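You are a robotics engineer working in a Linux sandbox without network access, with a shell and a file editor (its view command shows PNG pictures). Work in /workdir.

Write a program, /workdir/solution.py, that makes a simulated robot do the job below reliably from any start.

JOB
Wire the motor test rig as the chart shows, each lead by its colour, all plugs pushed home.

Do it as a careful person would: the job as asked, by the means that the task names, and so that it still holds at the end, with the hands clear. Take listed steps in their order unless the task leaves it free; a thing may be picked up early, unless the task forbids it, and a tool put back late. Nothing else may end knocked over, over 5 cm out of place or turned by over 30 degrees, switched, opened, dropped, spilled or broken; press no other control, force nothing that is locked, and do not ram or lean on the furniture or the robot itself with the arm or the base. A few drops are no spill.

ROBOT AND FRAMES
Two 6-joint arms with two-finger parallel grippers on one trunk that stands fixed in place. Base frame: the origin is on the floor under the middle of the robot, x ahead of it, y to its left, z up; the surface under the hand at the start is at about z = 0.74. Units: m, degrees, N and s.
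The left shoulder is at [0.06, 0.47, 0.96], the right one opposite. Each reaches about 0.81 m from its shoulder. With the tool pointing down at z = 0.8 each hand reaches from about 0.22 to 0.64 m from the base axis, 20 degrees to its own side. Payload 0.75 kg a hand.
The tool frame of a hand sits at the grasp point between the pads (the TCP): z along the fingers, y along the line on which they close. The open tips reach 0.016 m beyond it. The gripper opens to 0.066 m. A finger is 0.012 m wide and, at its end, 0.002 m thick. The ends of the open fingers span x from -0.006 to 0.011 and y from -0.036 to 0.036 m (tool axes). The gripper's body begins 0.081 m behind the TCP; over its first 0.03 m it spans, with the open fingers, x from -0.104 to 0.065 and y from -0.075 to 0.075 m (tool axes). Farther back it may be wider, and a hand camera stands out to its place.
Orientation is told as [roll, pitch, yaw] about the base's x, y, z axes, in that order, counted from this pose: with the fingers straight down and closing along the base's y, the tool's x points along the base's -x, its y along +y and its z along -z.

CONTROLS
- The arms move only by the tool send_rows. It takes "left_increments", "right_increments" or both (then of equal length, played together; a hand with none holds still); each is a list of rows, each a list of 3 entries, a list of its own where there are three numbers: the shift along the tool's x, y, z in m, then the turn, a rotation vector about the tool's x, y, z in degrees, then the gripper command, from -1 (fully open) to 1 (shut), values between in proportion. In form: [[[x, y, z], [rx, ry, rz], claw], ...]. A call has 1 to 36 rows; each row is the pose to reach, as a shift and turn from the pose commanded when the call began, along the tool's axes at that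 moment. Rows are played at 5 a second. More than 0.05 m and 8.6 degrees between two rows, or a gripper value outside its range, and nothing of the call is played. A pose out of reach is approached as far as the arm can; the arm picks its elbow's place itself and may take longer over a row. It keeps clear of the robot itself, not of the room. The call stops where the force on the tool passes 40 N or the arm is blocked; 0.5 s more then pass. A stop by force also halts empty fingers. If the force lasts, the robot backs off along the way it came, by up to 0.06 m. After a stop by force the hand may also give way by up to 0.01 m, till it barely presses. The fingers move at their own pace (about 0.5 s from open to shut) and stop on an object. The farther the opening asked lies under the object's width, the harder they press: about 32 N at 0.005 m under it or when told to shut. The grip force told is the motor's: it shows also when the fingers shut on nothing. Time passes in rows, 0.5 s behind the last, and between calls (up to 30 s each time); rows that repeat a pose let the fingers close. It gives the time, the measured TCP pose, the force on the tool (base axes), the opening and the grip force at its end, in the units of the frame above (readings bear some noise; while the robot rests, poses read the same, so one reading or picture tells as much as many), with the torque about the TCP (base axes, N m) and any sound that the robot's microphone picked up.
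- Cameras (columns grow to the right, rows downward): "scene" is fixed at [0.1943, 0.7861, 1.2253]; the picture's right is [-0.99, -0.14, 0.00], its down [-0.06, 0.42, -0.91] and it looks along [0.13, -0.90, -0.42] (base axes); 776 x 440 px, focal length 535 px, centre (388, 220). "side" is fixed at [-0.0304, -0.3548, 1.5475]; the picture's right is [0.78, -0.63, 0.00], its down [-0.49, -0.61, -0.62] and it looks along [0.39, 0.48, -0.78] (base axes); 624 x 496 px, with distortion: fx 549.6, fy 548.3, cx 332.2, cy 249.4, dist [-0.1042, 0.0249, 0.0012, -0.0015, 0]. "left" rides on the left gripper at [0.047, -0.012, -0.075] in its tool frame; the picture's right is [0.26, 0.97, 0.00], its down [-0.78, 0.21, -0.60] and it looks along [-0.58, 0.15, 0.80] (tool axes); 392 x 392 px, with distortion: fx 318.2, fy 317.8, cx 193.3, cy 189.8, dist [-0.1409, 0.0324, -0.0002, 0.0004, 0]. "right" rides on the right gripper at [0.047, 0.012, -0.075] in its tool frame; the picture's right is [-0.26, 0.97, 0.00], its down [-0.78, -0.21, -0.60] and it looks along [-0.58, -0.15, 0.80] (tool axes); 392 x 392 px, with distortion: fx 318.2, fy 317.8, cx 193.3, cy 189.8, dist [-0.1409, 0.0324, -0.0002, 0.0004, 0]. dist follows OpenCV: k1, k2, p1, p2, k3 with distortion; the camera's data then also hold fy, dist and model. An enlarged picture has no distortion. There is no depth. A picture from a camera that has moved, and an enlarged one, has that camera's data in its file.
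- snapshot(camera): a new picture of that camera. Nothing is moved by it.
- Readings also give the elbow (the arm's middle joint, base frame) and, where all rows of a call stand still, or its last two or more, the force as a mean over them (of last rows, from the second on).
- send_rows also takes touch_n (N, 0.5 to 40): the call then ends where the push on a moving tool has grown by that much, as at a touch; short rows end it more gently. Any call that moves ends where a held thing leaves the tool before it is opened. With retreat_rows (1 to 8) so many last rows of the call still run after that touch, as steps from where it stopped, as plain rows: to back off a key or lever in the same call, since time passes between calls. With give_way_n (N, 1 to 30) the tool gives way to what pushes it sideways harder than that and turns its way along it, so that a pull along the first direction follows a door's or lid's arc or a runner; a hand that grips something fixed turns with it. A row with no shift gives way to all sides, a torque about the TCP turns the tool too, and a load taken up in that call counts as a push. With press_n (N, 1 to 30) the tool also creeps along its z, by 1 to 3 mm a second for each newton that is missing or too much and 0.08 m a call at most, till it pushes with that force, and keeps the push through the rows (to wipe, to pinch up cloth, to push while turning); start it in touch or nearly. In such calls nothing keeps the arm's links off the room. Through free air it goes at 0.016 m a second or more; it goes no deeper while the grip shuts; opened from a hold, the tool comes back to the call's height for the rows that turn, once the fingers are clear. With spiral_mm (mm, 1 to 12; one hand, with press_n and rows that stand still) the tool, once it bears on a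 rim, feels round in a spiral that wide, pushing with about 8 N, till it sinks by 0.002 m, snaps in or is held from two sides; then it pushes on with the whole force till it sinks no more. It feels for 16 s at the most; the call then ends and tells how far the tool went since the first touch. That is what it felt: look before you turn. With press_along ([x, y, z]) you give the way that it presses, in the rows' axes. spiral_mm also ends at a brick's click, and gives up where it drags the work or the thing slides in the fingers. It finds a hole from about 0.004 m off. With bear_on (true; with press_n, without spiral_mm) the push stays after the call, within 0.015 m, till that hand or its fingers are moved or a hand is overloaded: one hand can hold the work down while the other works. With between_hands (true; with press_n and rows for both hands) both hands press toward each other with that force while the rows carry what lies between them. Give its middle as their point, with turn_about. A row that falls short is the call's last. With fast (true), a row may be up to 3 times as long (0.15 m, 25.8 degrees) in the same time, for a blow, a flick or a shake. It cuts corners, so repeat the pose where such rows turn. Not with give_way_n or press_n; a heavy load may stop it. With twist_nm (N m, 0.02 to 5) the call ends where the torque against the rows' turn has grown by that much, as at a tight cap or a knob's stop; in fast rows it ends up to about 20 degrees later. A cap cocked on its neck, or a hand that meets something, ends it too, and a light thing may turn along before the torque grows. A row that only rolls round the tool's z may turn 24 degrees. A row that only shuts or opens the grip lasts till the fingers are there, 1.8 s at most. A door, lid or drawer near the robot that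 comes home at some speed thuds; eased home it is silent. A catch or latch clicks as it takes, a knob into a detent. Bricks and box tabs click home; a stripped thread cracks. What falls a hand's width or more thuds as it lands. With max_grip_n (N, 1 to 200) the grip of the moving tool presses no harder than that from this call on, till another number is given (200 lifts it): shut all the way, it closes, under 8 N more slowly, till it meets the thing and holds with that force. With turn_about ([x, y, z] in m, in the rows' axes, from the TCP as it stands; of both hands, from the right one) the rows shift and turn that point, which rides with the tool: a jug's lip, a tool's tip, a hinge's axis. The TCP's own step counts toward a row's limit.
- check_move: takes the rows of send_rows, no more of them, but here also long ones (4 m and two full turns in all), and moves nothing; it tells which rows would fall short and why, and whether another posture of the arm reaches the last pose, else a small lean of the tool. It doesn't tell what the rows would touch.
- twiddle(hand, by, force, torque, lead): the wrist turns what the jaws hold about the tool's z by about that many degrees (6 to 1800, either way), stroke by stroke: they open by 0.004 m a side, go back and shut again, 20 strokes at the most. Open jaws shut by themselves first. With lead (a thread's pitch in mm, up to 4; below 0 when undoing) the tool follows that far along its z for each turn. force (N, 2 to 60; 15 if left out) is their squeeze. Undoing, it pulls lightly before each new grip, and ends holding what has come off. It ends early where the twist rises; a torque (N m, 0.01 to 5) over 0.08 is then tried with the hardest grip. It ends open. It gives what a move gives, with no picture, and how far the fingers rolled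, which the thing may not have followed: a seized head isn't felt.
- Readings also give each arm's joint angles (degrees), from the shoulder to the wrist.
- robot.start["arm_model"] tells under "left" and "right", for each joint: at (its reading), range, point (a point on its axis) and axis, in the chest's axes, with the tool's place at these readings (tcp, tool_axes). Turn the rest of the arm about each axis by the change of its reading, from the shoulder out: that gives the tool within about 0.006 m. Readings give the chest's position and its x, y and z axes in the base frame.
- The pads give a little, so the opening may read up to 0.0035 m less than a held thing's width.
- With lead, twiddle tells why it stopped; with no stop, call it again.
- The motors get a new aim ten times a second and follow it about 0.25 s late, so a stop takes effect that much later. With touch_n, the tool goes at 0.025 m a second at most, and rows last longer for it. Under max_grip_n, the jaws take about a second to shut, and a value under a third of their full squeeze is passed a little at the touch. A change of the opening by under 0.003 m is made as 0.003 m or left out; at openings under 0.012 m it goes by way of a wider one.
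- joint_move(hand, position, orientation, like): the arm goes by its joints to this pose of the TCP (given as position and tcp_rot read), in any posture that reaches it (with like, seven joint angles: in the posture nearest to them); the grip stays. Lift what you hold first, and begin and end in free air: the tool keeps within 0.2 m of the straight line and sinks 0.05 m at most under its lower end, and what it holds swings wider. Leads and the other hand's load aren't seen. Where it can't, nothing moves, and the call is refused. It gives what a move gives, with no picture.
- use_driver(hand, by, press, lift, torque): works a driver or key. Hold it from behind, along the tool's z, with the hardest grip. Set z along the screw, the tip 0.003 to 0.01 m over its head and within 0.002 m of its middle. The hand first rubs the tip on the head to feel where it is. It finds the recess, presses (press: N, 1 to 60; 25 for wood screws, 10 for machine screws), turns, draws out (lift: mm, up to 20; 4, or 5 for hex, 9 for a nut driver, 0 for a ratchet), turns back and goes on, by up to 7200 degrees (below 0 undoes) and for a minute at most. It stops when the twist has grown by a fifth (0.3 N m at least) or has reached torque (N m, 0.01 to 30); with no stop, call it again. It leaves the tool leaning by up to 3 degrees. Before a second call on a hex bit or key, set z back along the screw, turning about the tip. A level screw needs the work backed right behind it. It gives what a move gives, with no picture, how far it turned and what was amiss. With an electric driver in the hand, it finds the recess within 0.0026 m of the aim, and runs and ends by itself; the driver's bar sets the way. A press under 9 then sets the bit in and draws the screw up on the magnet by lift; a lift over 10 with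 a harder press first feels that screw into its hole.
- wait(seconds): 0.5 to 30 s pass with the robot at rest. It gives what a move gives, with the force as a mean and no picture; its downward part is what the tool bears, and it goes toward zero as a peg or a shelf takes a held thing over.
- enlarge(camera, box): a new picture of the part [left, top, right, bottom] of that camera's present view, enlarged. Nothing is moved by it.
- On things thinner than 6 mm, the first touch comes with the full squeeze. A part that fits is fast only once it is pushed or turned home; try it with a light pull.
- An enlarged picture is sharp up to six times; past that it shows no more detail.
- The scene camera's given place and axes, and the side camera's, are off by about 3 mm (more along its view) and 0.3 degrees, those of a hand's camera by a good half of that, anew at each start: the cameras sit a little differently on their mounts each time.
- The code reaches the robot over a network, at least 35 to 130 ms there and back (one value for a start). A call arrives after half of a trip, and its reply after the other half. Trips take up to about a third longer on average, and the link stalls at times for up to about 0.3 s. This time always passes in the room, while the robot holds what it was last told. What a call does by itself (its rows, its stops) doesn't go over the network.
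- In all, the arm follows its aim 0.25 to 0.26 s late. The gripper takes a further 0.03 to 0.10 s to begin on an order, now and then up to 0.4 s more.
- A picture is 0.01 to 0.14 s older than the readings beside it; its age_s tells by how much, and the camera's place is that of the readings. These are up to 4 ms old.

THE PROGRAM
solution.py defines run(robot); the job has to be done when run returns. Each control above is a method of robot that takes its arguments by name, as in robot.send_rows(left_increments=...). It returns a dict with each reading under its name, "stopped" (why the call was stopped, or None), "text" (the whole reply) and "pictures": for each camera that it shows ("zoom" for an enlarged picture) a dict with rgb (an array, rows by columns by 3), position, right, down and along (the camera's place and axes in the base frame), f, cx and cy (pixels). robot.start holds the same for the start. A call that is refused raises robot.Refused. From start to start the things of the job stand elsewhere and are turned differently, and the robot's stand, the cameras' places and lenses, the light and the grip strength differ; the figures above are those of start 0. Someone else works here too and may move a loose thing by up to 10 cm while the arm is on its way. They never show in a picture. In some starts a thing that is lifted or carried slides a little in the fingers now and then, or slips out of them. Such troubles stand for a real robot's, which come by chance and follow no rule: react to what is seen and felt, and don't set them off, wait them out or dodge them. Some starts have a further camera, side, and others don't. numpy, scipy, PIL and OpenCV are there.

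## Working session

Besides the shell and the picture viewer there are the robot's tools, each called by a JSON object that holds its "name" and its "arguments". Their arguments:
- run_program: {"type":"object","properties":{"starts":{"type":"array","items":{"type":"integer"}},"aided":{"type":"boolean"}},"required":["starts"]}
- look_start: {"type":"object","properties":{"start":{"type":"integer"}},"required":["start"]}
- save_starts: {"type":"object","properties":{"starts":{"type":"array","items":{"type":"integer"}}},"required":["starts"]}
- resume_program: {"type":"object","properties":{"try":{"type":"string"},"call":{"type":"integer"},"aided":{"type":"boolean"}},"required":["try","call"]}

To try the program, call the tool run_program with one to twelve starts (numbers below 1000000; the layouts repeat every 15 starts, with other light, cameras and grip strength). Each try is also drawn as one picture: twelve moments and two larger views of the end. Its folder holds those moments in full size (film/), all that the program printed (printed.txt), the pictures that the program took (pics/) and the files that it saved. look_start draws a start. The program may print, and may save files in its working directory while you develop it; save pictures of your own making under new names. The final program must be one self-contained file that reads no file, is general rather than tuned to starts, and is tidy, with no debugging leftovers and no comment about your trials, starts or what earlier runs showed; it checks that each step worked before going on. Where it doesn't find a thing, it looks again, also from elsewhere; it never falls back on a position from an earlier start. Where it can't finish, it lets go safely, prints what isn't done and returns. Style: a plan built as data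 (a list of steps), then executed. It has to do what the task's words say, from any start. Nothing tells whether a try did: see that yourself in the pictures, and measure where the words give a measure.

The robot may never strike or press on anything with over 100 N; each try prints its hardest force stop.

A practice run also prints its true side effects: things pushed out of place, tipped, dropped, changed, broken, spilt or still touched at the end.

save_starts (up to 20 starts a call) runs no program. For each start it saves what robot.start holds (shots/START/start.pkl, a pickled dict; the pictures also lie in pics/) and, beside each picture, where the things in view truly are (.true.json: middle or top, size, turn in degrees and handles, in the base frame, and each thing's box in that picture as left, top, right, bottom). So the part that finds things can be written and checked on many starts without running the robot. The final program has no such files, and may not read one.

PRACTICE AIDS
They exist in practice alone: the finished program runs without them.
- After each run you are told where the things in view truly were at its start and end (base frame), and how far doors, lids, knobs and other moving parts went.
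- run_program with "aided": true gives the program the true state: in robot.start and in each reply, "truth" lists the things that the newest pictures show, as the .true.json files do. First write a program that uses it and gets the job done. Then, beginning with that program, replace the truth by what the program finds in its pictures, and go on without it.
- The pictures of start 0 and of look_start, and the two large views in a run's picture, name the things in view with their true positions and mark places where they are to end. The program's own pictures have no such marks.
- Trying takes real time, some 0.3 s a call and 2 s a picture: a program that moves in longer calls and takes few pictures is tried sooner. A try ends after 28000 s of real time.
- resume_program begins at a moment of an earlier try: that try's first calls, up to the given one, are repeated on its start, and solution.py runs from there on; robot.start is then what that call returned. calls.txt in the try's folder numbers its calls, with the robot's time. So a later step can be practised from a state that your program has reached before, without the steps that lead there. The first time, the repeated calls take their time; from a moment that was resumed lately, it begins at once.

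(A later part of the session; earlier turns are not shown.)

```bash
cd /workdir && sed -n 1,420p solution.py
```

```text
"""Wire the motor test rig: four leads, eight banana plugs, each pushed home in its socket.

The arms' readings are some millimetres and degrees off, so all is measured by fitting the
outlines of boxes, sockets, plugs and fingers to the hand cameras' pictures.
Units are metres and radians unless a name or comment says otherwise; poses are 4 x 4 matrices.
"""
from collections import deque, namedtuple
from contextlib import suppress
from itertools import combinations, permutations, product

import cv2
import numpy as np
from numpy.linalg import inv, norm
from scipy.spatial import ConvexHull
from scipy.spatial.transform import Rotation

DEG = np.pi / 180

# The rig, left to right. A box's frame lies at the foot of its front, x pointing into the box.
Box = namedtuple("Box", "along_row width rgb")
BOXES = [Box(0.205, 0.11, (150, 152, 145)), Box(0.0, 0.18, (45, 78, 108)), Box(-0.205, 0.11, (45, 110, 68))]
BOX_DEPTH, BOX_HEIGHT, SOCKET_HEIGHT = 0.075, 0.075, 0.034
SOCKETS = {"0 V": (0, 0.022), "+12 V": (0, -0.022),
           "IN +": (1, 0.066), "IN -": (1, 0.024), "OUT A": (1, -0.024), "OUT B": (1, -0.066),
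           "M 1": (2, 0.022), "M 2": (2, -0.022)}
CHART = {"black": ("0 V", "IN -"), "red": ("+12 V", "IN +"),
         "yellow": ("OUT A", "M 1"), "blue": ("OUT B", "M 2")}
COLOUR_FOR = {name: colour for colour, names in CHART.items() for name in names}
TABLE_Z, TABLE_RGB = 0.74, (125, 160, 148)
PLUG_TINTS = {"black": (-0.09, 0.07), "red": (0.7, -0.05), "yellow": (0.1, -0.6), "blue": (-0.45, 0.5)}

# A plug's frame lies in the middle of its body, x pointing along the pin.
PLUG_HALF, PLUG_NOSE, PLUG_TIP, PLUG_TAIL = 0.006, 0.015, 0.031, -0.025
LEAD_LENGTH = 0.31      # from the middle of one plug to that of its twin


class Failed(Exception):
    """A step did not work."""


class Misread(Failed):
    """A plug does not lie as it seemed to from above."""


# ---------------------------------------------------------------- poses and shapes

def ramp(value, low, high):
    return np.clip((value - low) / (high - low), 0, 1)


def frame(position=(0, 0, 0), rotation=np.eye(3)):
    pose = np.eye(4)
    pose[:3, :3], pose[:3, 3] = rotation, position
    return pose


def twist(*six):
    """The pose of a shift and a rotation vector."""
    return frame(six[:3], Rotation.from_rotvec(six[3:]).as_matrix())


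def gap(start, end):
    """Shift and rotation vector from one pose to another, in the axes that both are given in."""
    return np.r_[end[:3, 3] - start[:3, 3], Rotation.from_matrix(end[:3, :3] @ start[:3, :3].T).as_rotvec()]


def nudged(pose, step):
    """The pose that lies at this gap from the given one."""
    return frame(pose[:3, 3] + step[:3], Rotation.from_rotvec(step[3:]).as_matrix() @ pose[:3, :3])


def steps_through(poses, shift, turn):
    """Poses along straight lines from the first through the others, at most so far apart."""
    steps = []
    for start, goal in zip(poses, poses[1:]):
        leg = gap(start, goal)
        count = int(np.ceil(max(norm(leg[:3]) / shift, norm(leg[3:]) / turn, 1)))
        steps += [nudged(start, leg * k / count) for k in range(1, count + 1)]
    return steps


def carried(pose, points):
    return points @ pose[:3, :3].T + pose[:3, 3]


def level(x, y, z, yaw=0.0):
    return twist(x, y, z, 0, 0, yaw)


def yaw_of(pose):
    return np.arctan2(pose[1, 0], pose[0, 0])


def leaning(tilt):
    """The tool's pose in a level frame, its fingers tilted from straight down towards that frame's x."""
    return twist(0, 0, 0, 0, np.pi - tilt, 0)


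class Shape:
    """A convex solid or flat figure, given by points on it."""

    def __init__(self, points):
        self.points = np.array(points, float)
        self.planes = None
        if np.ptp(self.points, axis=0).min() > 0:
            self.planes = np.unique(ConvexHull(self.points).equations.round(6), axis=0)

    def distance(self, points):
        """About how far outside this solid the nearest of the points lies."""
        return (points @ self.planes[:, :3].T + self.planes[:, 3]).max(1).min()

    def blocks(self, eye, points, margin):
        """Which of the points this solid, grown by the margin, hides from the eye."""
        height = self.planes[:, :3] @ eye + self.planes[:, 3] - margin
        rate = (points - eye) @ self.planes[:, :3].T
        reach = -height / np.where(np.abs(rate) < 1e-12, 1e-12, rate)
        return np.where(rate < 0, reach, 0).max(1) < np.minimum(np.where(rate >= 0, reach, 1).min(1), 1)


def lattice(low, high, step):
    """Points that fill a block, or a rectangle or line where it has no thickness."""
    sides = [np.linspace(a, b, int(np.ceil(abs(b - a) / step)) + 1) for a, b in zip(low, high)]
    return np.stack(np.meshgrid(*sides), -1).reshape(-1, 3)


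def rounded_block(low, high, radius):
    round_, up = np.meshgrid(*[np.linspace(0, np.pi / 2, 5)] * 2)
    octant = np.stack([np.cos(round_) * np.cos(up), np.sin(round_) * np.cos(up), np.sin(up)], -1).reshape(-1, 3)
    middle, half = np.add(high, low) / 2, np.subtract(high, low) / 2
    return Shape(np.vstack([middle + np.array([i, j, k]) * (half - radius + radius * octant[:21])
                            for i in (-1, 1) for j in (-1, 1) for k in (-1, 1)]))


def turned(profile, sides=16):
    """The figure of revolution about x through these (x, radius) pairs."""
    angles = np.linspace(0, 2 * np.pi, sides, endpoint=False)
    return Shape([(x, r * np.cos(a), r * np.sin(a)) for x, r in profile for a in angles])


BOX_SHAPES = [rounded_block((0, -b.width / 2, 0), (BOX_DEPTH, b.width / 2, BOX_HEIGHT), 0.003) for b in BOXES]
SOCKET_SHAPES = [turned([(0, 0.009)], 48), turned([(0, 0.0023)], 24)]
PLUG_BODY = rounded_block((-PLUG_NOSE, -PLUG_HALF, -PLUG_HALF), (PLUG_NOSE, PLUG_HALF, PLUG_HALF), 0.002)
PLUG_PIN = turned([(PLUG_NOSE, 0.002)] + [(PLUG_TIP - 0.002 + 0.002 * np.sin(a), 0.002 * np.cos(a))
                                          for a in np.linspace(0, 1.5, 5)])
PLUG_SLEEVE = turned([(-PLUG_NOSE, 0.0041), (PLUG_TAIL, 0.0026)])
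PLUG_CORD = turned([(PLUG_TAIL, 0.003), (PLUG_TAIL - 0.02, 0.004)], 8)
PLUG_SHAPES = [PLUG_BODY, PLUG_PIN, PLUG_SLEEVE]
PLUG_CORE = lattice((-0.013, -0.004, -0.004), (0.013, 0.004, 0.004), 0.002)

# What a hand must not touch: a box's front, the fittings on its top, a plug, the stiff start of its cord.
BOX_SKINS = [np.vstack([lattice((0, -b.width / 2, 0), (0, b.width / 2, BOX_HEIGHT), 0.006),
                        lattice((0.015, -b.width / 2, 0.075), (BOX_DEPTH, b.width / 2, 0.105), 0.02)]) for b in BOXES]
PLUG_SKIN = np.vstack([lattice((-PLUG_NOSE, -PLUG_HALF, -PLUG_HALF), (PLUG_NOSE, PLUG_HALF, PLUG_HALF), 0.006),
                       PLUG_SLEEVE.points[::4]])
CORD_SKIN = turned([(PLUG_TAIL - length, 0.002 + 0.2 * length) for length in np.linspace(0, 0.03, 7)], 8).points

# The finger on the tool's +y side and the slide that carries it, measured from its pad.
FINGER = np.array([(0.0081, 0, 0.017), (-0.0018, 0, 0.017), (0.0081, 0.002, 0.017), (-0.0018, 0.002, 0.017),
                   (0.0209, 0.0066, -0.05), (-0.0259, 0.0066, -0.05), (0.0209, 0.033, -0.05), (-0.0259, 0.033, -0.05)])
SLIDE = np.array([(x, y, z) for y in (0.0095, 0.04)
                  for x, z in ((0.0305, -0.047), (0.0265, -0.037), (0.0, -0.04), (0.0, -0.062), (0.029, -0.062))])
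FINGERS = {side: (Shape(FINGER * (1, side, 1)), Shape(SLIDE * (1, side, 1))) for side in (-1, 1)}
SHUT_FINGERS = [Shape(np.vstack([part, part * (1, -1, 1)])) for part in (FINGER, SLIDE)]
FINGER_TIP = np.array([0.003, 0.0, 0.017])
PALM = Shape(np.vstack([lattice((-0.104, -0.075, -0.2), (0.065, 0.075, -0.081), 1),
                        lattice((0.03, -0.03, -0.068), (0.065, 0.03, -0.068), 1)]))


# ---------------------------------------------------------------- fitting shapes to pictures

def disc(size):
    return cv2.getStructuringElement(cv2.MORPH_ELLIPSE, (size, size))


class View:
    """A picture with its camera."""

    def __init__(self, picture):
        self.rgb = picture["rgb"]
        self.focal = np.array([picture["f"], picture.get("fy", picture["f"])])
        self.centre = np.array([picture["cx"], picture["cy"]])
        self.lens = picture.get("dist", np.zeros(5))
        axes = np.column_stack([picture["right"], picture["down"], picture["along"]])
        self.told = frame(picture["position"], Rotation.from_matrix(axes).as_matrix())
        self.tones = cv2.GaussianBlur(np.sqrt(self.rgb.astype(np.float32) / 255), (0, 0), 0.8)

    def project(self, points):
        """Pixels of points that are given in the camera's frame."""
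        x, y = np.moveaxis(points[..., :2] / np.maximum(points[..., 2:], 1e-3), -1, 0)
        k1, k2, p1, p2 = self.lens[:4]
        r2 = np.minimum(x * x + y * y, 1.5)
        gain = 1 + k1 * r2 + k2 * r2 * r2
        return self.centre + self.focal * np.stack([x * gain + 2 * p1 * x * y + p2 * (r2 + 2 * x * x),
                                                    y * gain + 2 * p2 * x * y + p1 * (r2 + 2 * y * y)], -1)

    def shows(self, pixels, border=2):
        return ((pixels > border) & (pixels < np.array(self.rgb.shape[1::-1]) - 1 - border)).all(-1)

    def sample(self, pixels, image=None):
        return cv2.remap(self.tones if image is None else image, np.clip(pixels, -9, 9999).astype(np.float32),
                         None, cv2.INTER_LINEAR, borderMode=cv2.BORDER_REPLICATE)

    def outline(self, shape, pose, spacing=4):
        """Points along a shape's outline, in its own frame, and the outline's normals in the picture."""
        seen = carried(pose, shape.points)
        if seen[:, 2].min() < 0.005:
            return np.zeros((0, 3)), np.zeros((0, 2))
        flat = (seen[:, :2] / seen[:, 2:] * self.focal).astype(np.float32)
        first = cv2.convexHull(flat, returnPoints=False)[:, 0]
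        second = np.roll(first, -1)
        sides = flat[second] - flat[first]
        lengths = norm(sides, axis=1) + 1e-9
        marks = np.r_[0, np.cumsum(lengths)]
        places = np.linspace(0, marks[-1], int(np.clip(marks[-1] / spacing, 12, 500)), endpoint=False)
        k = np.searchsorted(marks, places, side="right") - 1
        share = (places - marks[k]) / lengths[k]
        share = (share * seen[first[k], 2] / (share * seen[first[k], 2] + (1 - share) * seen[second[k], 2]))[:, None]
        points = shape.points[first[k]] * (1 - share) + shape.points[second[k]] * share
        return points, sides[k, ::-1] * (1, -1) / lengths[k, None]

    def clear_of(self, solids):
        """A mask of the pixels that none of the (shape, pose) solids hides."""
        free = np.ones(self.rgb.shape[:2], np.float32)
        for shape, pose in solids:
            outline = self.project(carried(pose, self.outline(shape, pose)[0]))
            if len(outline):
                cv2.fillPoly(free, [np.round(outline).astype(np.int32)], 0)
        return cv2.erode(free, disc(9))

    def nearest_edges(self, pixels, normals, span):
        """How far along each normal the likeliest edge lies, and how strong it is."""
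        steps = np.arange(-span - 1, span + 1.01, 0.5)
        lines = pixels[:, None] + normals[:, None] * steps[:, None]
        across = (normals[:, ::-1] * (1.2, -1.2))[:, None]
        profile = (self.sample(lines - across) + self.sample(lines) + self.sample(lines + across)) / 3
        slope = norm(profile[:, 2:] - profile[:, :-2], axis=-1)
        before, at, after, steps = slope[:, :-2], slope[:, 1:-1], slope[:, 2:], steps[2:-2]
        merit = np.where((at >= before) & (at >= after), at * np.exp(-(steps / span) ** 2), 0)
        best = np.arange(len(merit)), merit.argmax(1)
        bend = np.minimum(before[best] - 2 * at[best] + after[best], -1e-6)
        return (steps[best[1]] + np.clip(0.25 * (before[best] - after[best]) / bend, -0.5, 0.5),
                np.where(merit[best] > 0, at[best], 0))

    def best_shift(self, pixels, normals, radius):
        """The shift in the picture that lays the most outline on edges running its way."""
        dx, dy = cv2.Sobel(self.tones, -1, 1, 0), cv2.Sobel(self.tones, -1, 0, 1)
        maps = []
        for angle in np.arange(8) * np.pi / 8:
            along = norm(dx * np.cos(angle) + dy * np.sin(angle), axis=-1)
            athwart = norm(dy * np.cos(angle) - dx * np.sin(angle), axis=-1)
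            strength = np.clip(along - 0.7 * athwart, 0, 0.15).astype(np.float32)
            maps.append(np.pad(cv2.GaussianBlur(strength, (0, 0), 1.5 + radius / 25), radius))
        size = 2 * radius + 1
        votes = np.zeros((size, size), np.float32)
        kinds = np.round(np.arctan2(normals[:, 1], normals[:, 0]) / np.pi * 8).astype(int) % 8
        for (u, v), kind in zip(np.round(pixels).astype(int), kinds):
            votes += maps[kind][v:v + size, u:u + size]
        away = np.linspace(-1, 1, size) ** 2
        votes *= 1 - 0.15 * (away + away[:, None])
        return np.array(np.unravel_index(votes.argmax(), votes.shape)[::-1]) - radius


def hidden(points, solids, margin):
    """Which points lie behind any of the (shape, pose) solids, all in the camera's frame."""
    result = np.zeros(len(points), bool)
    for shape, pose in solids:
        back = inv(pose)
        result |= shape.blocks(back[:3, 3], carried(back, points), margin)
    return result


Fit = namedtuple("Fit", "state covariance support counts")


def fit(view, shapes, poses_of, mean, covariance, screens=(), guess=None):
    """Update a Gaussian belief so that the shapes, at poses_of(state) in the camera's frame, meet the edges seen.

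    The screens are (shape, pose) solids that may be in the way. For each shape the result also tells
    how many outline points were in view and how many of them found an edge.
    """
    state, information = mean if guess is None else guess, inv(covariance)
    poses = poses_of(state)
    rates = np.array([[gap(a, b) / 1e-6 for a, b in zip(poses, poses_of(state + 1e-6 * unit))]
                      for unit in np.eye(len(state))])
    result = Fit(mean, covariance, np.zeros(len(shapes)), np.zeros(len(shapes)))
    for span in (None, 9, 6, 4, 3, 3):
        poses = poses_of(state)
        outlines = [view.outline(shape, pose) for shape, pose in zip(shapes, poses)]
        owner = np.concatenate([np.full(len(own), k) for k, (own, _) in enumerate(outlines)])
        points = np.vstack([carried(pose, own) for pose, (own, _) in zip(poses, outlines)])
        normals = np.vstack([own for _, own in outlines])
        keep = view.shows(view.project(points), 4)
        keep[keep] = ~hidden(points[keep], screens, 0.0008)
        for k, shape in enumerate(shapes):
            if shape.planes is not None:
                others = keep & (owner != k)
                keep[others] = ~hidden(points[others], [(shape, poses[k])], -0.0003)
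        if keep.sum() < 12:
            return result
        owner, points, normals = owner[keep], points[keep], normals[keep]
        pixels = view.project(points)
        levers = points - np.array(poses)[owner, :3, 3]
        motion = rates[:, owner, :3] + np.cross(rates[:, owner, 3:], levers)
        slopes = ((view.project(points + 1e-6 * motion) - pixels) * normals).sum(-1).T / 1e-6
        if span is None:
            spread = np.sqrt(np.mean(np.sum(slopes @ covariance * slopes, 1)))
            offsets = normals @ view.best_shift(pixels, normals, int(np.clip(3 * spread, 4, 60)))
            found, scale = np.ones(len(pixels), bool), 1e3
        else:
            offsets, strength = view.nearest_edges(pixels, normals, span)
            found, scale = strength > 0.008, span / 3
        noise = np.maximum(2.0, 0.0005 * view.focal[0] / points[:, 2])
        step = np.zeros(len(state))
        for _ in range(4):
            weighted = slopes.T * (found / (1 + ((offsets - slopes @ step) / scale) ** 2) ** 2 / noise ** 2)
            total = information + weighted @ slopes
            step = np.linalg.solve(total, weighted @ offsets - (information @ (state - mean) if span else 0))
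        state = state + step
    good = found & (np.abs(offsets - slopes @ step) < 1.2)
    return Fit(state, inv(total), np.bincount(owner, good, len(shapes)), np.bincount(owner, None, len(shapes)))


def share_found(result, which=slice(None)):
    return result.support[which].sum() / max(result.counts[which].sum(), 1)


def best_fit(view, shapes, poses_of, mean, covariance, screens, tries):
    """Fit from the mean, and then from other guesses until most of the outline is found."""
    guesses = np.random.default_rng(0).multivariate_normal(mean, covariance, tries - 1)
    best = fit(view, shapes, poses_of, mean, covariance, screens)
    for guess in guesses:
        if share_found(best) > 0.8:
            break
        best = max(best, fit(view, shapes, poses_of, mean, covariance, screens, guess=guess), key=share_found)
    return best


# How far a plug may be from where it is expected, along and about its own axes.
SCANNED = np.array([0.005, 0.002, 0.001, 2 * DEG, 2 * DEG, 7 * DEG])
LYING = np.array([0.004, 0.004, 0.002, 2 * DEG, 2 * DEG, 5 * DEG])
PROPPED = np.array([0.005, 0.004, 0.006, 15 * DEG, 12 * DEG, 6 * DEG])
HELD = np.array([0.003, 0.0005, 0.002, 1.5 * DEG, 5 * DEG, 2 * DEG])
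SEATED = np.array([0.001, 0.0003, 0.0003, 15 * DEG, 1.5 * DEG, 1 * DEG])


def fit_plug(view, guess, spread, screens, tries=1, shapes=PLUG_SHAPES):
    """A plug's pose in the camera's frame, near a guess with this spread, and the share of its outline found."""
    result = best_fit(view, shapes, lambda six: [guess @ twist(*six)] * len(shapes), np.zeros(6),
                      np.diag(np.square(spread)), [*screens, (PLUG_CORD, guess)], tries)
    return guess @ twist(*result.state), share_found(result) * (result.counts.sum() > 30)


def tints(rgb):
    """Colour apart from brightness: the logarithms of red and of blue against green."""
    logs = np.log(np.asarray(rgb, np.float32) + 10)
    return logs[..., (0, 2)] - logs[..., 1:2]


def colour_of(view, plug):
    """The colour of a plug at a pose in the camera's frame, by its darker half, which is free of glare."""
    rgb = view.sample(view.project(carried(plug, PLUG_CORE))[None], view.rgb)[0]
    darker = tints(rgb[rgb.min(1) <= np.median(rgb.min(1))])
    nearest = np.array(list(PLUG_TINTS))[norm(darker[:, None] - list(PLUG_TINTS.values()), axis=2).argmin(1)]
    return max(PLUG_TINTS, key=lambda colour: np.sum(nearest == colour) * (0.3 if colour == "black" else 1))


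def find_row(views):
    """Place (x, y, yaw) of the row of boxes, sought by colour and then by outline, and the share of outline found.

    Each view comes with the solids that hide a part of it.
    """
    spots, colours = [], []
    for box in BOXES:
        for y in box.along_row + np.linspace(-0.44, 0.44, 6) * box.width:
            spots += [(0, y, 0.01), (0, y, 0.05), (0, y, 0.068), (0.008, y, BOX_HEIGHT), (0.067, y, BOX_HEIGHT)]
            spots += [(-0.012, y, 0), (-0.03, y, 0)]
            colours += [box.rgb] * 5 + [TABLE_RGB] * 2
    spots, expected = np.array(spots) + (0, 0, TABLE_Z), tints(colours)
    maps = [(view, tints(cv2.GaussianBlur(view.rgb, (0, 0), 2)), view.clear_of(solids)) for view, solids in views]
    places = lattice((0.3, -0.35, 0), (0.62, 0.35, 0), 0.01)[:, None]

    def by_colour(yaw):
        points = carried(level(0, 0, 0, yaw), spots) + places
        total = np.zeros(len(places))
        for view, image, free in maps:
            pixels = view.project(carried(inv(view.told), points))
            used = (view.shows(pixels) * view.sample(pixels, free))[..., None]
            count = used.sum(1, keepdims=True) + 1e-6
            seen, model = (used * (a - (used * a).sum(1, keepdims=True) / count)
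                           for a in (view.sample(pixels, image), expected))
            total += (seen * model).sum((1, 2)) / np.sqrt(
                ((seen ** 2).sum((1, 2)) + 1) * ((expected - expected.mean(0)) ** 2).sum())
        return total.max(), *places[total.argmax(), 0, :2], yaw

    def by_outline(view, solids, place):
        def poses_of(row):
            return [inv(view.told) @ level(*row[:2], TABLE_Z, row[2]) @ level(0, box.along_row, 0) for box in BOXES]

        return fit(view, BOX_SHAPES, poses_of, np.array(place), np.diag([0.015, 0.02, 3 * DEG]) ** 2, solids)

    rough = sorted(map(by_colour, np.arange(-24, 25, 3) * DEG), reverse=True)
    best = max((by_outline(*view, place) for view in views for _, *place in rough[:8]),
               key=lambda result: result.support.sum() * share_found(result) ** 2)
    return best.state, share_found(best)


# ---------------------------------------------------------------- the arms

JOINTS = [0, 1, 3, 4, 5, 6]                                   # the third listed joint is rigid
PLAY = np.array([0.28, 0.58, 0.38, 0.2, 0.1, 0.25]) * DEG     # how far friction holds each joint behind its aim
STIFFNESS = np.array([83, 290, 228, 55, 105, 21])             # N m per radian that a joint is held off its aim
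WIDEST = 0.066
BASE_FRONT, BASE_TOP = 0.185, 0.875                           # what the hand keeps clear of
HAND_REAR = np.array([(0.065, -0.03, -0.085), (0.065, 0.03, -0.085), (0.03, -0.075, -0.06), (0.03, 0.075, -0.06)])


class Arm:
    """One arm, in terms of its own readings."""

    def __init__(self, robot, name):
```

```bash
cd /workdir && sed -n 420,850p solution.py
```

```text
    def __init__(self, robot, name):
        self.robot, self.name = robot, name
        self.side = 1 if name == "left" else -1
        model = robot.start["arm_model"][name]
        self.chest = frame(robot.start["chest position"], np.array(robot.start["chest axes"]).T)
        self.zero, self.limits = (np.radians([model[key][j] for j in JOINTS]) for key in ("at", "range"))
        self.pivots, self.axes = (np.array([model[key][j] for j in JOINTS]) for key in ("point", "axis"))
        self.axes /= norm(self.axes, axis=1, keepdims=True)
        self.flange = frame(model["tcp"], Rotation.from_matrix(np.array(model["tool_axes"]).T).as_matrix())
        self.lag, self.claw, self.snapped = np.zeros(6), -1.0, False
        self.note(robot.start)
        self.told_mount = inv(self.pose) @ View(robot.start["pictures"][name]).told
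        self.mount, self.mount_found = self.told_mount, False

    def note(self, reply):
        turn = Rotation.from_euler("xyz", reply[self.name + "_tcp_rot"], degrees=True).as_matrix()
        self.pose = frame(reply[self.name + "_position"], turn @ leaning(0)[:3, :3])
        self.angles = self.solve(self.pose, np.radians(reply[self.name + "_joint angles"])[JOINTS])
        self.width = reply[self.name + "_width"]
        self.force = np.array(reply[self.name + "_contact_force"])

    def chain(self, angles):
        """The tool's pose and the Jacobian at these joint angles."""
        pose, pivots, axes = self.chest, [], []
        for pivot, axis, turn in zip(self.pivots, self.axes, Rotation.from_rotvec(
                self.axes * (angles - self.zero)[:, None]).as_matrix()):
            pivots.append(carried(pose, pivot))
            axes.append(pose[:3, :3] @ axis)
            pose = pose @ frame(pivot - turn @ pivot, turn)
        pose = pose @ self.flange
        return pose, np.hstack([np.cross(axes, pose[:3, 3] - pivots), axes]).T

    def solve(self, goal, angles=None):
        """Joint angles for a pose, sought from the given ones or else from the usual posture."""
        if angles is None:
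            bearing = np.arctan2(self.side * (self.pivots[0, 1] - goal[1, 3]), goal[0, 3] - self.pivots[0, 0])
            roll = bearing + self.side * yaw_of(goal @ inv(leaning(0)))
            angles = self.solve(goal, np.array([bearing, 0.4, 1.8, -0.4, 0.9, roll]))
            if angles[4] < 0:
                angles[3:] = angles[3] + np.pi, -angles[4], angles[5] + np.pi
            angles = (angles + np.pi) % (2 * np.pi) - np.pi
        for _ in range(30):
            pose, jacobian = self.chain(angles)
            step = np.linalg.solve(jacobian.T @ jacobian + 1e-6 * np.eye(6), jacobian.T @ gap(pose, goal))
            angles = angles + step * min(1, 0.4 / (np.abs(step).max() + 1e-9))
            if np.abs(step).max() < 1e-4:
                break
        return angles

    def ease(self, goal):
        """How far a pose is from joint limits, a straight elbow or wrist and the robot's base; below 0 is too near."""
        angles = self.solve(goal)
        if norm(gap(self.chain(angles)[0], goal)) > 1e-3:
            return -1.0
        room = np.minimum(angles - self.limits[:, 0], self.limits[:, 1] - angles).min()
        x, _, z = carried(goal, HAND_REAR).T
        return min(room - 8 * DEG, angles[2] - 35 * DEG, angles[4] - 8 * DEG, angles[4] * np.cos(angles[3]),
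                   10 * np.maximum(x - BASE_FRONT, z - BASE_TOP).min())

    def route(self, *poses):
        """A way through free air by these poses, with the tool stood up where the wrist would come straight."""
        way = steps_through(poses, 0.034, 14 * DEG)
        for k in range(len(way) - 1):
            angles = self.solve(way[k])
            pitch_axis = self.chain(angles * (1, 1, 1, 0, 1, 1))[1][3:, 4]
            way[k] = nudged(way[k], np.r_[0, 0, 0, pitch_axis * max(0, 12 * DEG - angles[4] * np.cos(angles[3]))])
        return way

    def unwind(self):
        """Bring the wrist back to its usual posture if it has flipped over."""
        if self.angles[4] < 0 or abs(self.angles[3]) > 120 * DEG:
            turn = Rotation.from_matrix((self.pose @ inv(leaning(0)))[:3, :3]).as_euler("xyz", degrees=True)
            usual = np.insert(np.degrees(self.solve(self.pose)), 2, 0)
            self.note(self.robot.joint_move(hand=self.name, position=self.pose[:3, 3].tolist(),
                                            orientation=turn.tolist(), like=usual.tolist()))
            self.lag = np.zeros(6)

    def send(self, rows, **limits):
        reply = self.robot.send_rows(**{self.name + "_increments": rows}, **limits)
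        self.note(reply)
        self.snapped |= "snap" in str(reply.get("heard"))
        return reply

    def follow(self, goals, stride=0.025, push=None, **limits):
        """Pass through the poses along straight lines, aiming past the last by what friction holds back.

        With push, a force and a torque at the tool, the aim is such that the arm exerts it at the last pose.
        Tells whether the move ran to its end.
        """
        end = self.solve(goals[-1], self.angles if norm(gap(self.pose, goals[-1])) < 0.3 else None)
        jacobian = self.chain(end)[1]
        heading = np.linalg.lstsq(jacobian, gap(goals[-2] if len(goals) > 1 else self.pose, goals[-1]), rcond=1e-3)[0]
        firmness = np.clip(np.abs(heading) / (0.12 * DEG) - 0.4, 0, 1)
        lag = (1 - firmness) * np.clip(self.lag, -PLAY, PLAY) + firmness * np.sign(heading) * PLAY
        if push is not None:
            lag = 0.8 * PLAY * np.tanh(np.linalg.lstsq(jacobian, np.r_[push[:3], 0, 0, 0], rcond=1e-3)[0]
                                       / (0.4 * norm(push[:3]))) + jacobian.T @ push / STIFFNESS
        aims = [self.chain(self.angles + self.lag)[0], *goals[:-1], self.chain(end + lag)[0]]
        path = steps_through(aims, stride, 5 * DEG)
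        path += path[-1:] * int(np.clip(1 + abs(heading[3]) / (3 * DEG), 1, 5))      # the wrist is slow to settle
        origin, before = aims[0], self.angles
        while path:
            part, path = path[:36], path[36:]
            steps = [gap(np.eye(4), inv(origin) @ pose) for pose in part]
            if self.send([[s[:3].tolist(), np.degrees(s[3:]).tolist(), self.claw] for s in steps], **limits)["stopped"]:
                self.lag = np.zeros(6)
                return False
            origin = part[-1]
        self.lag = lag + end - self.angles
        if push is None:
            slid = 0.7 * firmness * (np.abs(self.angles - before) > 0.3 * DEG)
            self.lag = slid * lag + (1 - slid) * np.clip(self.lag, -PLAY, PLAY)
        return True

    def set_opening(self, width, at_once=True):
        self.claw = float(np.clip(1 - 2 * width / WIDEST, -1, 1))
        if at_once:
            self.send([[[0, 0, 0], [0, 0, 0], self.claw]] * 3)

    def fingers(self, mount=None):
        """The fingers, then their slides, as (shape, pose) in the camera's frame."""
        eye = inv(self.mount if mount is None else mount)
        return [(FINGERS[side][part], eye @ level(0, side * self.width / 2, 0)) for part in (0, 1) for side in (-1, 1)]

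    def look(self, around=None, size=0):
        """A picture by the hand's camera: whole, or enlarged about a point in the camera's frame."""
        if around is None:
            return View(self.robot.snapshot(camera=self.name)["pictures"][self.name])
        whole = View(self.robot.start["pictures"][self.name])
        corner = np.clip(whole.project(around) - size / 2, 0, np.array(whole.rgb.shape[1::-1]) - size)
        box = [int(v) for v in (*corner, *(corner + size))]
        return View(self.robot.enlarge(camera=self.name, box=box)["pictures"]["zoom"])

    def find_mount(self):
        """Measure where the camera sits on the hand by how it sees the fingers."""
        view, best = self.look(), None
        for start in np.array([(0, 0, 0), (0.002, 0, 0.002), (-0.002, 0, -0.002)]):
            result = fit(view, [shape for shape, _ in self.fingers()[:2]],
                         lambda shift: [pose for _, pose in self.fingers(frame(shift) @ self.told_mount)[:2]],
                         np.zeros(3), np.eye(3) * 0.003 ** 2, self.fingers()[2:], guess=start)
            if best is None or share_found(result) > share_found(best):
                best = result
        if share_found(best) > 0.6:
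            self.mount, self.mount_found = frame(best.state) @ self.told_mount, True


# ---------------------------------------------------------------- where things truly are

class Bench:
    """A joint belief about the boxes' places, the table's height and the errors of both arms' readings.

    The state holds (x, y, yaw) for each box, the table's height, and for each arm six joint offsets
    and six numbers for the error that these leave, which fades as the arm moves on.
    Poses are given out in the rig's frame, which is that of the middle box.
    """

    DRIFT = np.array([0.0012] * 3 + [0.35 * DEG] * 3)

    def __init__(self, arms, row):
        x, y, yaw = row
        self.state, self.covariance = np.zeros(34), np.zeros((34, 34))
        self.state[:10] = [v for b in BOXES
                           for v in (x - b.along_row * np.sin(yaw), y + b.along_row * np.cos(yaw), yaw)] + [TABLE_Z]
        shared = np.vstack([[[1, 0, -b.along_row], [0, 1, 0], [0, 0, 1]] for b in BOXES]) * (0.015, 0.02, 3 * DEG)
        own = [0.002, 0.002, 0.7 * DEG] * 3 + [0.003] + [*np.array([1, 1, 1, 2.5, 2.5, 2.5]) * DEG, *self.DRIFT] * 2
        self.covariance[:9, :9] = shared @ shared.T
        self.covariance += np.diag(np.square(own))
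        self.slots = {arm.name: 10 + 12 * k for k, arm in enumerate(arms)}
        self.last_seen_at = {arm.name: arm.pose for arm in arms}
        self.filled = set()

    @staticmethod
    def placed(index, state):
        """A box's pose in the base frame."""
        return level(*state[3 * index:3 * index + 2], state[9], state[3 * index + 2])

    @property
    def rig(self):
        return self.placed(1, self.state)

    def box(self, index):
        return inv(self.rig) @ self.placed(index, self.state)

    def socket(self, name):
        index, offset = SOCKETS[name]
        return self.box(index) @ level(0, offset, SOCKET_HEIGHT)

    def seat(self, name):
        """The pose of a plug that is home in a socket."""
        return self.socket(name) @ level(-PLUG_NOSE, 0, 0)

    def seated_solids(self, camera, but=None):
        """The plugs in the sockets, as (shape, pose) in the camera's frame."""
        return [(shape, inv(camera) @ self.seat(name)) for name in self.filled - {but}
                for shape in (PLUG_BODY, PLUG_SLEEVE, PLUG_CORD)]

    def room(self, tool, opening, plug_skin=PLUG_SKIN):
        """How far a hand at this pose, with the gap between its fingers, stays from the boxes and their plugs."""
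        points = carried(inv(tool), np.vstack([carried(self.box(index), skin) for index, skin in enumerate(BOX_SKINS)]
                                              + [carried(self.seat(name), plug_skin) for name in self.filled]))
        as_if_shut = points - np.clip(points, -opening / 2, opening / 2) * (0, 1, 0)
        return min(PALM.distance(points), *[shape.distance(as_if_shut) for shape in SHUT_FINGERS])

    def levers(self, tool, opening):
        """Whether a hand at this pose would bear on the stiff start of a seated plug's cord and work it loose."""
        return self.room(tool, opening, CORD_SKIN) < 0.001

    def may_run_through(self, colour, points):
        """Where a lead can be: once wired, only within its length of its sockets, and near them not low down."""
        length = sum(norm(points - self.seat(name)[:3, 3], axis=-1) for name in CHART[colour])
        high = points[..., 2] > 0.018 * ramp(points[..., 0], -0.11, -0.085)
        return (length < LEAD_LENGTH + 0.025) & high | (not self.filled.issuperset(CHART[colour]))

    def kept_share(self, arm, pose):
        way = gap(self.last_seen_at[arm.name], pose)
        return 0.98 * np.exp(-norm(way[:3]) / 0.25 - norm(way[3:]) / 1.0)

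    def error(self, arm, pose, angles):
        slot = self.slots[arm.name]
        return (arm.chain(angles)[1] @ self.state[slot:slot + 6]
                + self.kept_share(arm, pose) * self.state[slot + 6:slot + 12])

    def tool(self, arm, view=None):
        """Where the arm's tool truly is, or was for a picture just taken."""
        pose = arm.pose if view is None else view.told @ inv(arm.told_mount)
        return inv(self.rig) @ nudged(pose, self.error(arm, pose, arm.angles))

    def reading_for(self, arm, goal):
        """What the arm will read when its tool truly is at the goal."""
        reading = goal = self.rig @ goal
        angles = arm.angles if norm(gap(arm.pose, goal)) < 0.3 else None
        for _ in range(2):
            angles = arm.solve(reading, angles)
            reading = nudged(goal, -self.error(arm, reading, angles))
        return reading

    def sight(self, arm, view, screens=(), tries=1, needed=0.62):
        """Learn from the boxes and sockets in a hand camera's picture; returns the fit if it was good."""
        slot, pose = self.slots[arm.name], view.told @ inv(arm.told_mount)
        drift, kept = slice(slot + 6, slot + 12), self.kept_share(arm, pose)
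        self.state[drift] *= kept
        self.covariance[drift] *= kept
        self.covariance[:, drift] *= kept
        self.covariance[drift, drift] += np.diag(self.DRIFT ** 2 * (1 - kept ** 2))
        self.last_seen_at[arm.name] = pose
        jacobian = arm.chain(arm.angles)[1]
        marks = [(index, level(-0.0002, offset, SOCKET_HEIGHT)) for index, offset in SOCKETS.values()]

        def poses_of(state):
            eye = inv(nudged(pose, jacobian @ state[slot:slot + 6] + state[drift]) @ arm.mount)
            boxes = [eye @ self.placed(index, state) for index in range(len(BOXES))]
            return boxes + [boxes[index] @ mark for index, mark in marks for _ in SOCKET_SHAPES]

        result = best_fit(view, BOX_SHAPES + SOCKET_SHAPES * len(SOCKETS), poses_of, self.state, self.covariance,
                          arm.fingers() + list(screens), tries)
        if share_found(result) < needed or result.support.sum() < 15:
            return None
        self.state, self.covariance = result.state, result.covariance
        return result


# ---------------------------------------------------------------- the leads on the table

Sighting = namedtuple("Sighting", "view camera solids")
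Layer = namedtuple("Layer", "sighting seen cores wide")
CORD_STEP = 0.014


def patch(x0, x1, y0, y1):
    return lattice((x0, y0, 0), (x1, y1, 0), 0.002)


def likeness(rgb, ground):
    """How much each pixel looks like each lead, from 0 to 1, where the bare mat would have the ground's colour."""
    red, blue = np.moveaxis(tints(rgb) - tints(ground), -1, 0)
    chroma, hue = np.hypot(red, blue), np.degrees(np.arctan2(blue, red))
    darker = np.log((ground[..., 1] + 10.0) / (rgb[..., 1] + 10.0))
    glaring = ramp(chroma, 0.1, 0.16) * ramp(np.abs(hue + 45), 45, 35) * ramp(darker, 0.06, 0)
    like = {"red": ramp(chroma, 0.3, 0.5) * ramp(np.abs(hue - 3), 30, 20),
            "yellow": np.maximum(ramp(chroma, 0.18, 0.32) * ramp(np.abs(hue + 70), 40, 30), glaring),
            "blue": ramp(chroma, 0.15, 0.3) * ramp(np.abs(hue - 105), 35, 22)}
    grey = ramp(chroma, 0.07, 0.13) * ramp(np.abs(hue - 32), 35, 25) * ramp(darker, 0.02, 0.12)
    dark = ramp(darker + np.minimum(red, darker), 0.27, 0.47)
    like["black"] = np.maximum(dark, grey) * ramp(sum(like.values()), 0.7, 0.3)
    return {colour: values.astype(np.float32) for colour, values in like.items()}


def find_mat(rgb, seen, xs):
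    """Which cells of a picture from above lie on the mat, and the colour that the bare mat has in each."""
    usual = np.median(rgb[seen], 0)
    stain = norm(tints(rgb) - tints(usual), axis=-1)
    bare = (stain < 0.14) & (rgb[..., 1] > 0.4 * usual[1]) | ~seen
    edge = xs[(xs < -0.2) & ((~bare).sum(0) > 0.7 * seen.sum(0) + 3)].max(initial=-1)
    bare = cv2.morphologyEx(bare.astype(np.uint8), cv2.MORPH_OPEN, disc(7))
    mat = seen & (xs > edge + 0.004) & (cv2.morphologyEx(bare, cv2.MORPH_CLOSE, disc(33)) > 0)
    plain = (mat & (cv2.dilate(stain, disc(3)) < 0.25))[..., None]
    around = cv2.GaussianBlur((np.dstack([rgb, mat]) * plain).astype(np.float32), (0, 0), 8)
    return mat, cv2.medianBlur(np.where(plain, rgb, around[..., :3] / (around[..., 3:] + 1e-6)).astype(np.uint8), 33)


def breaks(mask):
    """The cells that lie between two pieces of a mask."""
    count, labels, stats, _ = cv2.connectedComponentsWithStats(mask.astype(np.uint8), connectivity=4)
    return sum(cv2.dilate((labels == k).astype(np.uint8), disc(13)) for k in range(1, count) if stats[k, -1] > 20) > 1


class TopView:
    """The table before the boxes as seen from above, pieced together from the hand cameras' pictures."""

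    CELL, CORNER = 0.0015, np.array([-0.35, -0.45])

    def __init__(self):
        xs, ys = np.meshgrid(np.arange(self.CORNER[0], 0.04, self.CELL), np.arange(self.CORNER[1], 0.45, self.CELL))
        self.points = np.stack([xs, ys, np.full(xs.shape, PLUG_HALF)], -1)
        self.layers, self.maps = [], dict.fromkeys(CHART, np.zeros(xs.shape, np.float32))
        self.sums = {colour: np.zeros((2, *xs.shape), np.float32) for colour in CHART}

    def add(self, sighting):
        """Take in a picture, less what the solids in it hide."""
        view, camera, solids = sighting
        points = carried(inv(camera), self.points)
        pixels = view.project(points)
        seen = view.shows(pixels) & (points[..., 2] > 0.01) & (view.sample(pixels, view.clear_of(solids)) > 0.99)
        if not seen.any():
            return
        rgb = view.sample(pixels, cv2.GaussianBlur(view.rgb, (0, 0), 0.7))
        mat, ground = find_mat(rgb, seen, self.points[0, :, 0])
        rgb = np.where(mat[..., None], rgb, ground)
        likes, vivid, cores, wide = likeness(rgb, ground), np.ptp(rgb / (ground + 1.0), axis=-1), {}, {}
        for colour, like in likes.items():
            others = sum(values for other, values in likes.items() if other not in (colour, "black"))
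            weight = seen * ramp(cv2.dilate(others, np.ones((5, 5))), 0.7, 0.3)
            cores[colour] = like * weight * mat > 0.5
            if colour != "black" and cores[colour].any():
                cores[colour] &= vivid > 0.6 * np.median(vivid[cores[colour]])
            # Closing fills in the tops of plugs where glare has washed their colour out.
            filled = cv2.morphologyEx(like * weight * mat, cv2.MORPH_CLOSE, disc(7))
            self.sums[colour] += filled, np.maximum(weight, filled)
            self.maps[colour] = self.sums[colour][0] / np.maximum(self.sums[colour][1], 1)
            wide[colour] = cv2.dilate(filled if colour == "black" else np.maximum(filled, like * mat), np.ones((3, 3)))
        # Any colour has a dark fringe, so beside or above one only deep darkness tells the black lead.
        inky = ramp(np.log((ground.max(-1) + 10.0) / (rgb.max(-1) + 10.0)), 0.4, 0.6) * ramp(vivid, 0.4, 0.3)
        wide["inky"] = np.maximum(wide["black"], cv2.dilate(inky.astype(np.float32), np.ones((3, 3))))
        self.layers.append(Layer(sighting, seen.astype(np.float32), cores, wide))

    def read(self, image, points):
        """A map's values at rows of points."""
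        cells = (points[..., :2] - self.CORNER) / self.CELL
        return cv2.remap(image, cells.astype(np.float32), None, cv2.INTER_LINEAR)

    def share(self, colours, pose, *rectangle):
        """How much of a rectangle in the frame of a pose is taken up by leads of these colours."""
        return sum(self.read(self.maps[colour], carried(pose, patch(*rectangle))[None]).mean() for colour in colours)

    def shadows(self, points):
        """For each layer, where on the table rows of points in space seem to lie, and which of them it shows."""
        for layer in self.layers:
            eye = layer.sighting.camera[:3, 3]
            below = eye + (points - eye) * (eye[2] - PLUG_HALF) / (eye[2] - points[..., 2:])
            yield layer, below, self.read(layer.seen, below) > 0.9

    def risk(self, but, points, bench):
        """For each row of points in space, how likely a lead other than the given one runs through any of them.

        A lead can only be where every picture that shows the place has its colour.
        """
        least = {colour: 2.0 * bench.may_run_through(colour, points) for colour in CHART if colour != but}
        if "black" in least:
            least["inky"] = least["black"] * (points[..., 2] > 0.016)       # lower down it may be a shadow
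        for layer, below, seen in self.shadows(points):
            for colour, values in least.items():
                values[seen] = np.minimum(values, self.read(layer.wide[colour], below))[seen]
        worst = np.max(list(least.values()), 0)
        return np.sort(np.where(worst > 1, 0.3, worst), 1)[:, -4:].mean(1)

    def cord(self, colour, plug):
        """Poses along the cord behind a plug, CORD_STEP apart, with how plainly it lies on the table at each."""
        here, trail = plug @ level(PLUG_TAIL, 0, 0), []
        for _ in range(7):
            here = max((here @ level(0, 0, 0, turn * DEG) for turn in sorted(range(-36, 37, 4), key=abs)),
                       key=lambda pose: self.share([colour], pose, -0.022, -0.004, -0.001, 0.001))
            here = here @ level(-CORD_STEP, 0, 0)
            trail.append((here, self.share([colour], here, -0.006, 0.006, 0, 0)))
        return trail

    def cord_near(self, colour, site):
        """Where to grip a cord that seems to lie at a site, but may hang above and beside it."""
        shifts = lattice((0, -0.02, 0), (0, 0.02, 0.046), 0.002)
        points = carried(site, shifts[:, None] + patch(-0.008, 0.008, 0, 0))
        votes = sum((seen * (self.read(layer.wide[colour], below) - 0.5)).mean(1)
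                    for layer, below, seen in self.shadows(points))
        likely = shifts[votes > votes.max() - 0.15]
        lying = likely[likely[:, 2] == 0]
        _, aside, height = np.median(lying if len(lying) else likely, 0)
        return site @ level(0, aside, max(0, height - 0.005))

    def crossings(self):
        """The pairs of leads of which the first runs over the second.

        The lower lead is seen broken there. So is the black one beside any colour, so its breaks count for less.
        """
        votes = {(upper, lower): (1 if lower == "black" else 2) * sum(
            (breaks(layer.cores[lower]) & layer.cores[upper]).any() for layer in self.layers)
            for upper, lower in permutations(CHART, 2)}
        return {pair for pair in votes if votes[pair] > votes[pair[::-1]]}

    def blobs(self, colour, count, doubted=()):
        """Poses and scores of the patches of a colour that are most like a lying plug, at most so many.

        Patches score less where they agree with doubted poses.
        """
        image = self.maps[colour]
        thick = cv2.GaussianBlur(image, (0, 0), 0.003 / self.CELL)
        spots = self.points[thick > max(0.35, np.sort(thick, None)[-2000])]
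        if not len(spots):
            return []
        headings, scores = np.arange(-180, 180, 4) * DEG, []
        near_cord = cv2.dilate(np.maximum(image, 0.5 * np.max(list(self.maps.values()), 0)), disc(9))
        for heading in headings:
            def cover(*rectangle, of=image):
                return self.read(of, spots[:, None] + carried(level(0, 0, 0, heading), patch(*rectangle))).mean(1)

            corners = [cover(0, end * 0.015, side * 0.003, side * 0.005) for end in (-1, 1) for side in (-1, 1)]
            bare = (cover(-0.014, 0.014, 0.011, 0.013) + cover(-0.014, 0.014, -0.013, -0.011)
                    + cover(-0.03, -0.018, 0.006, 0.008) + cover(-0.03, -0.018, -0.008, -0.006)
                    + 2 * cover(0.018, 0.026, -0.005, 0.005))
            doubt = sum((norm(spots - pose[:3, 3], axis=1) < 0.02) * (np.cos(heading - yaw_of(pose)) > 0)
                        for pose in doubted)
            tail = 0.2 * cover(-0.036, -0.016, -0.001, 0.001) + 0.15 * cover(-0.062, -0.042, 0, 0, of=near_cord) - 0.05
            scores.append((0.6 * np.mean(corners, 0) + 0.4 * np.min(corners, 0) + tail - 0.2 * bare)
                          * (0.6 + 0.4 * 0.6 ** doubt))
```

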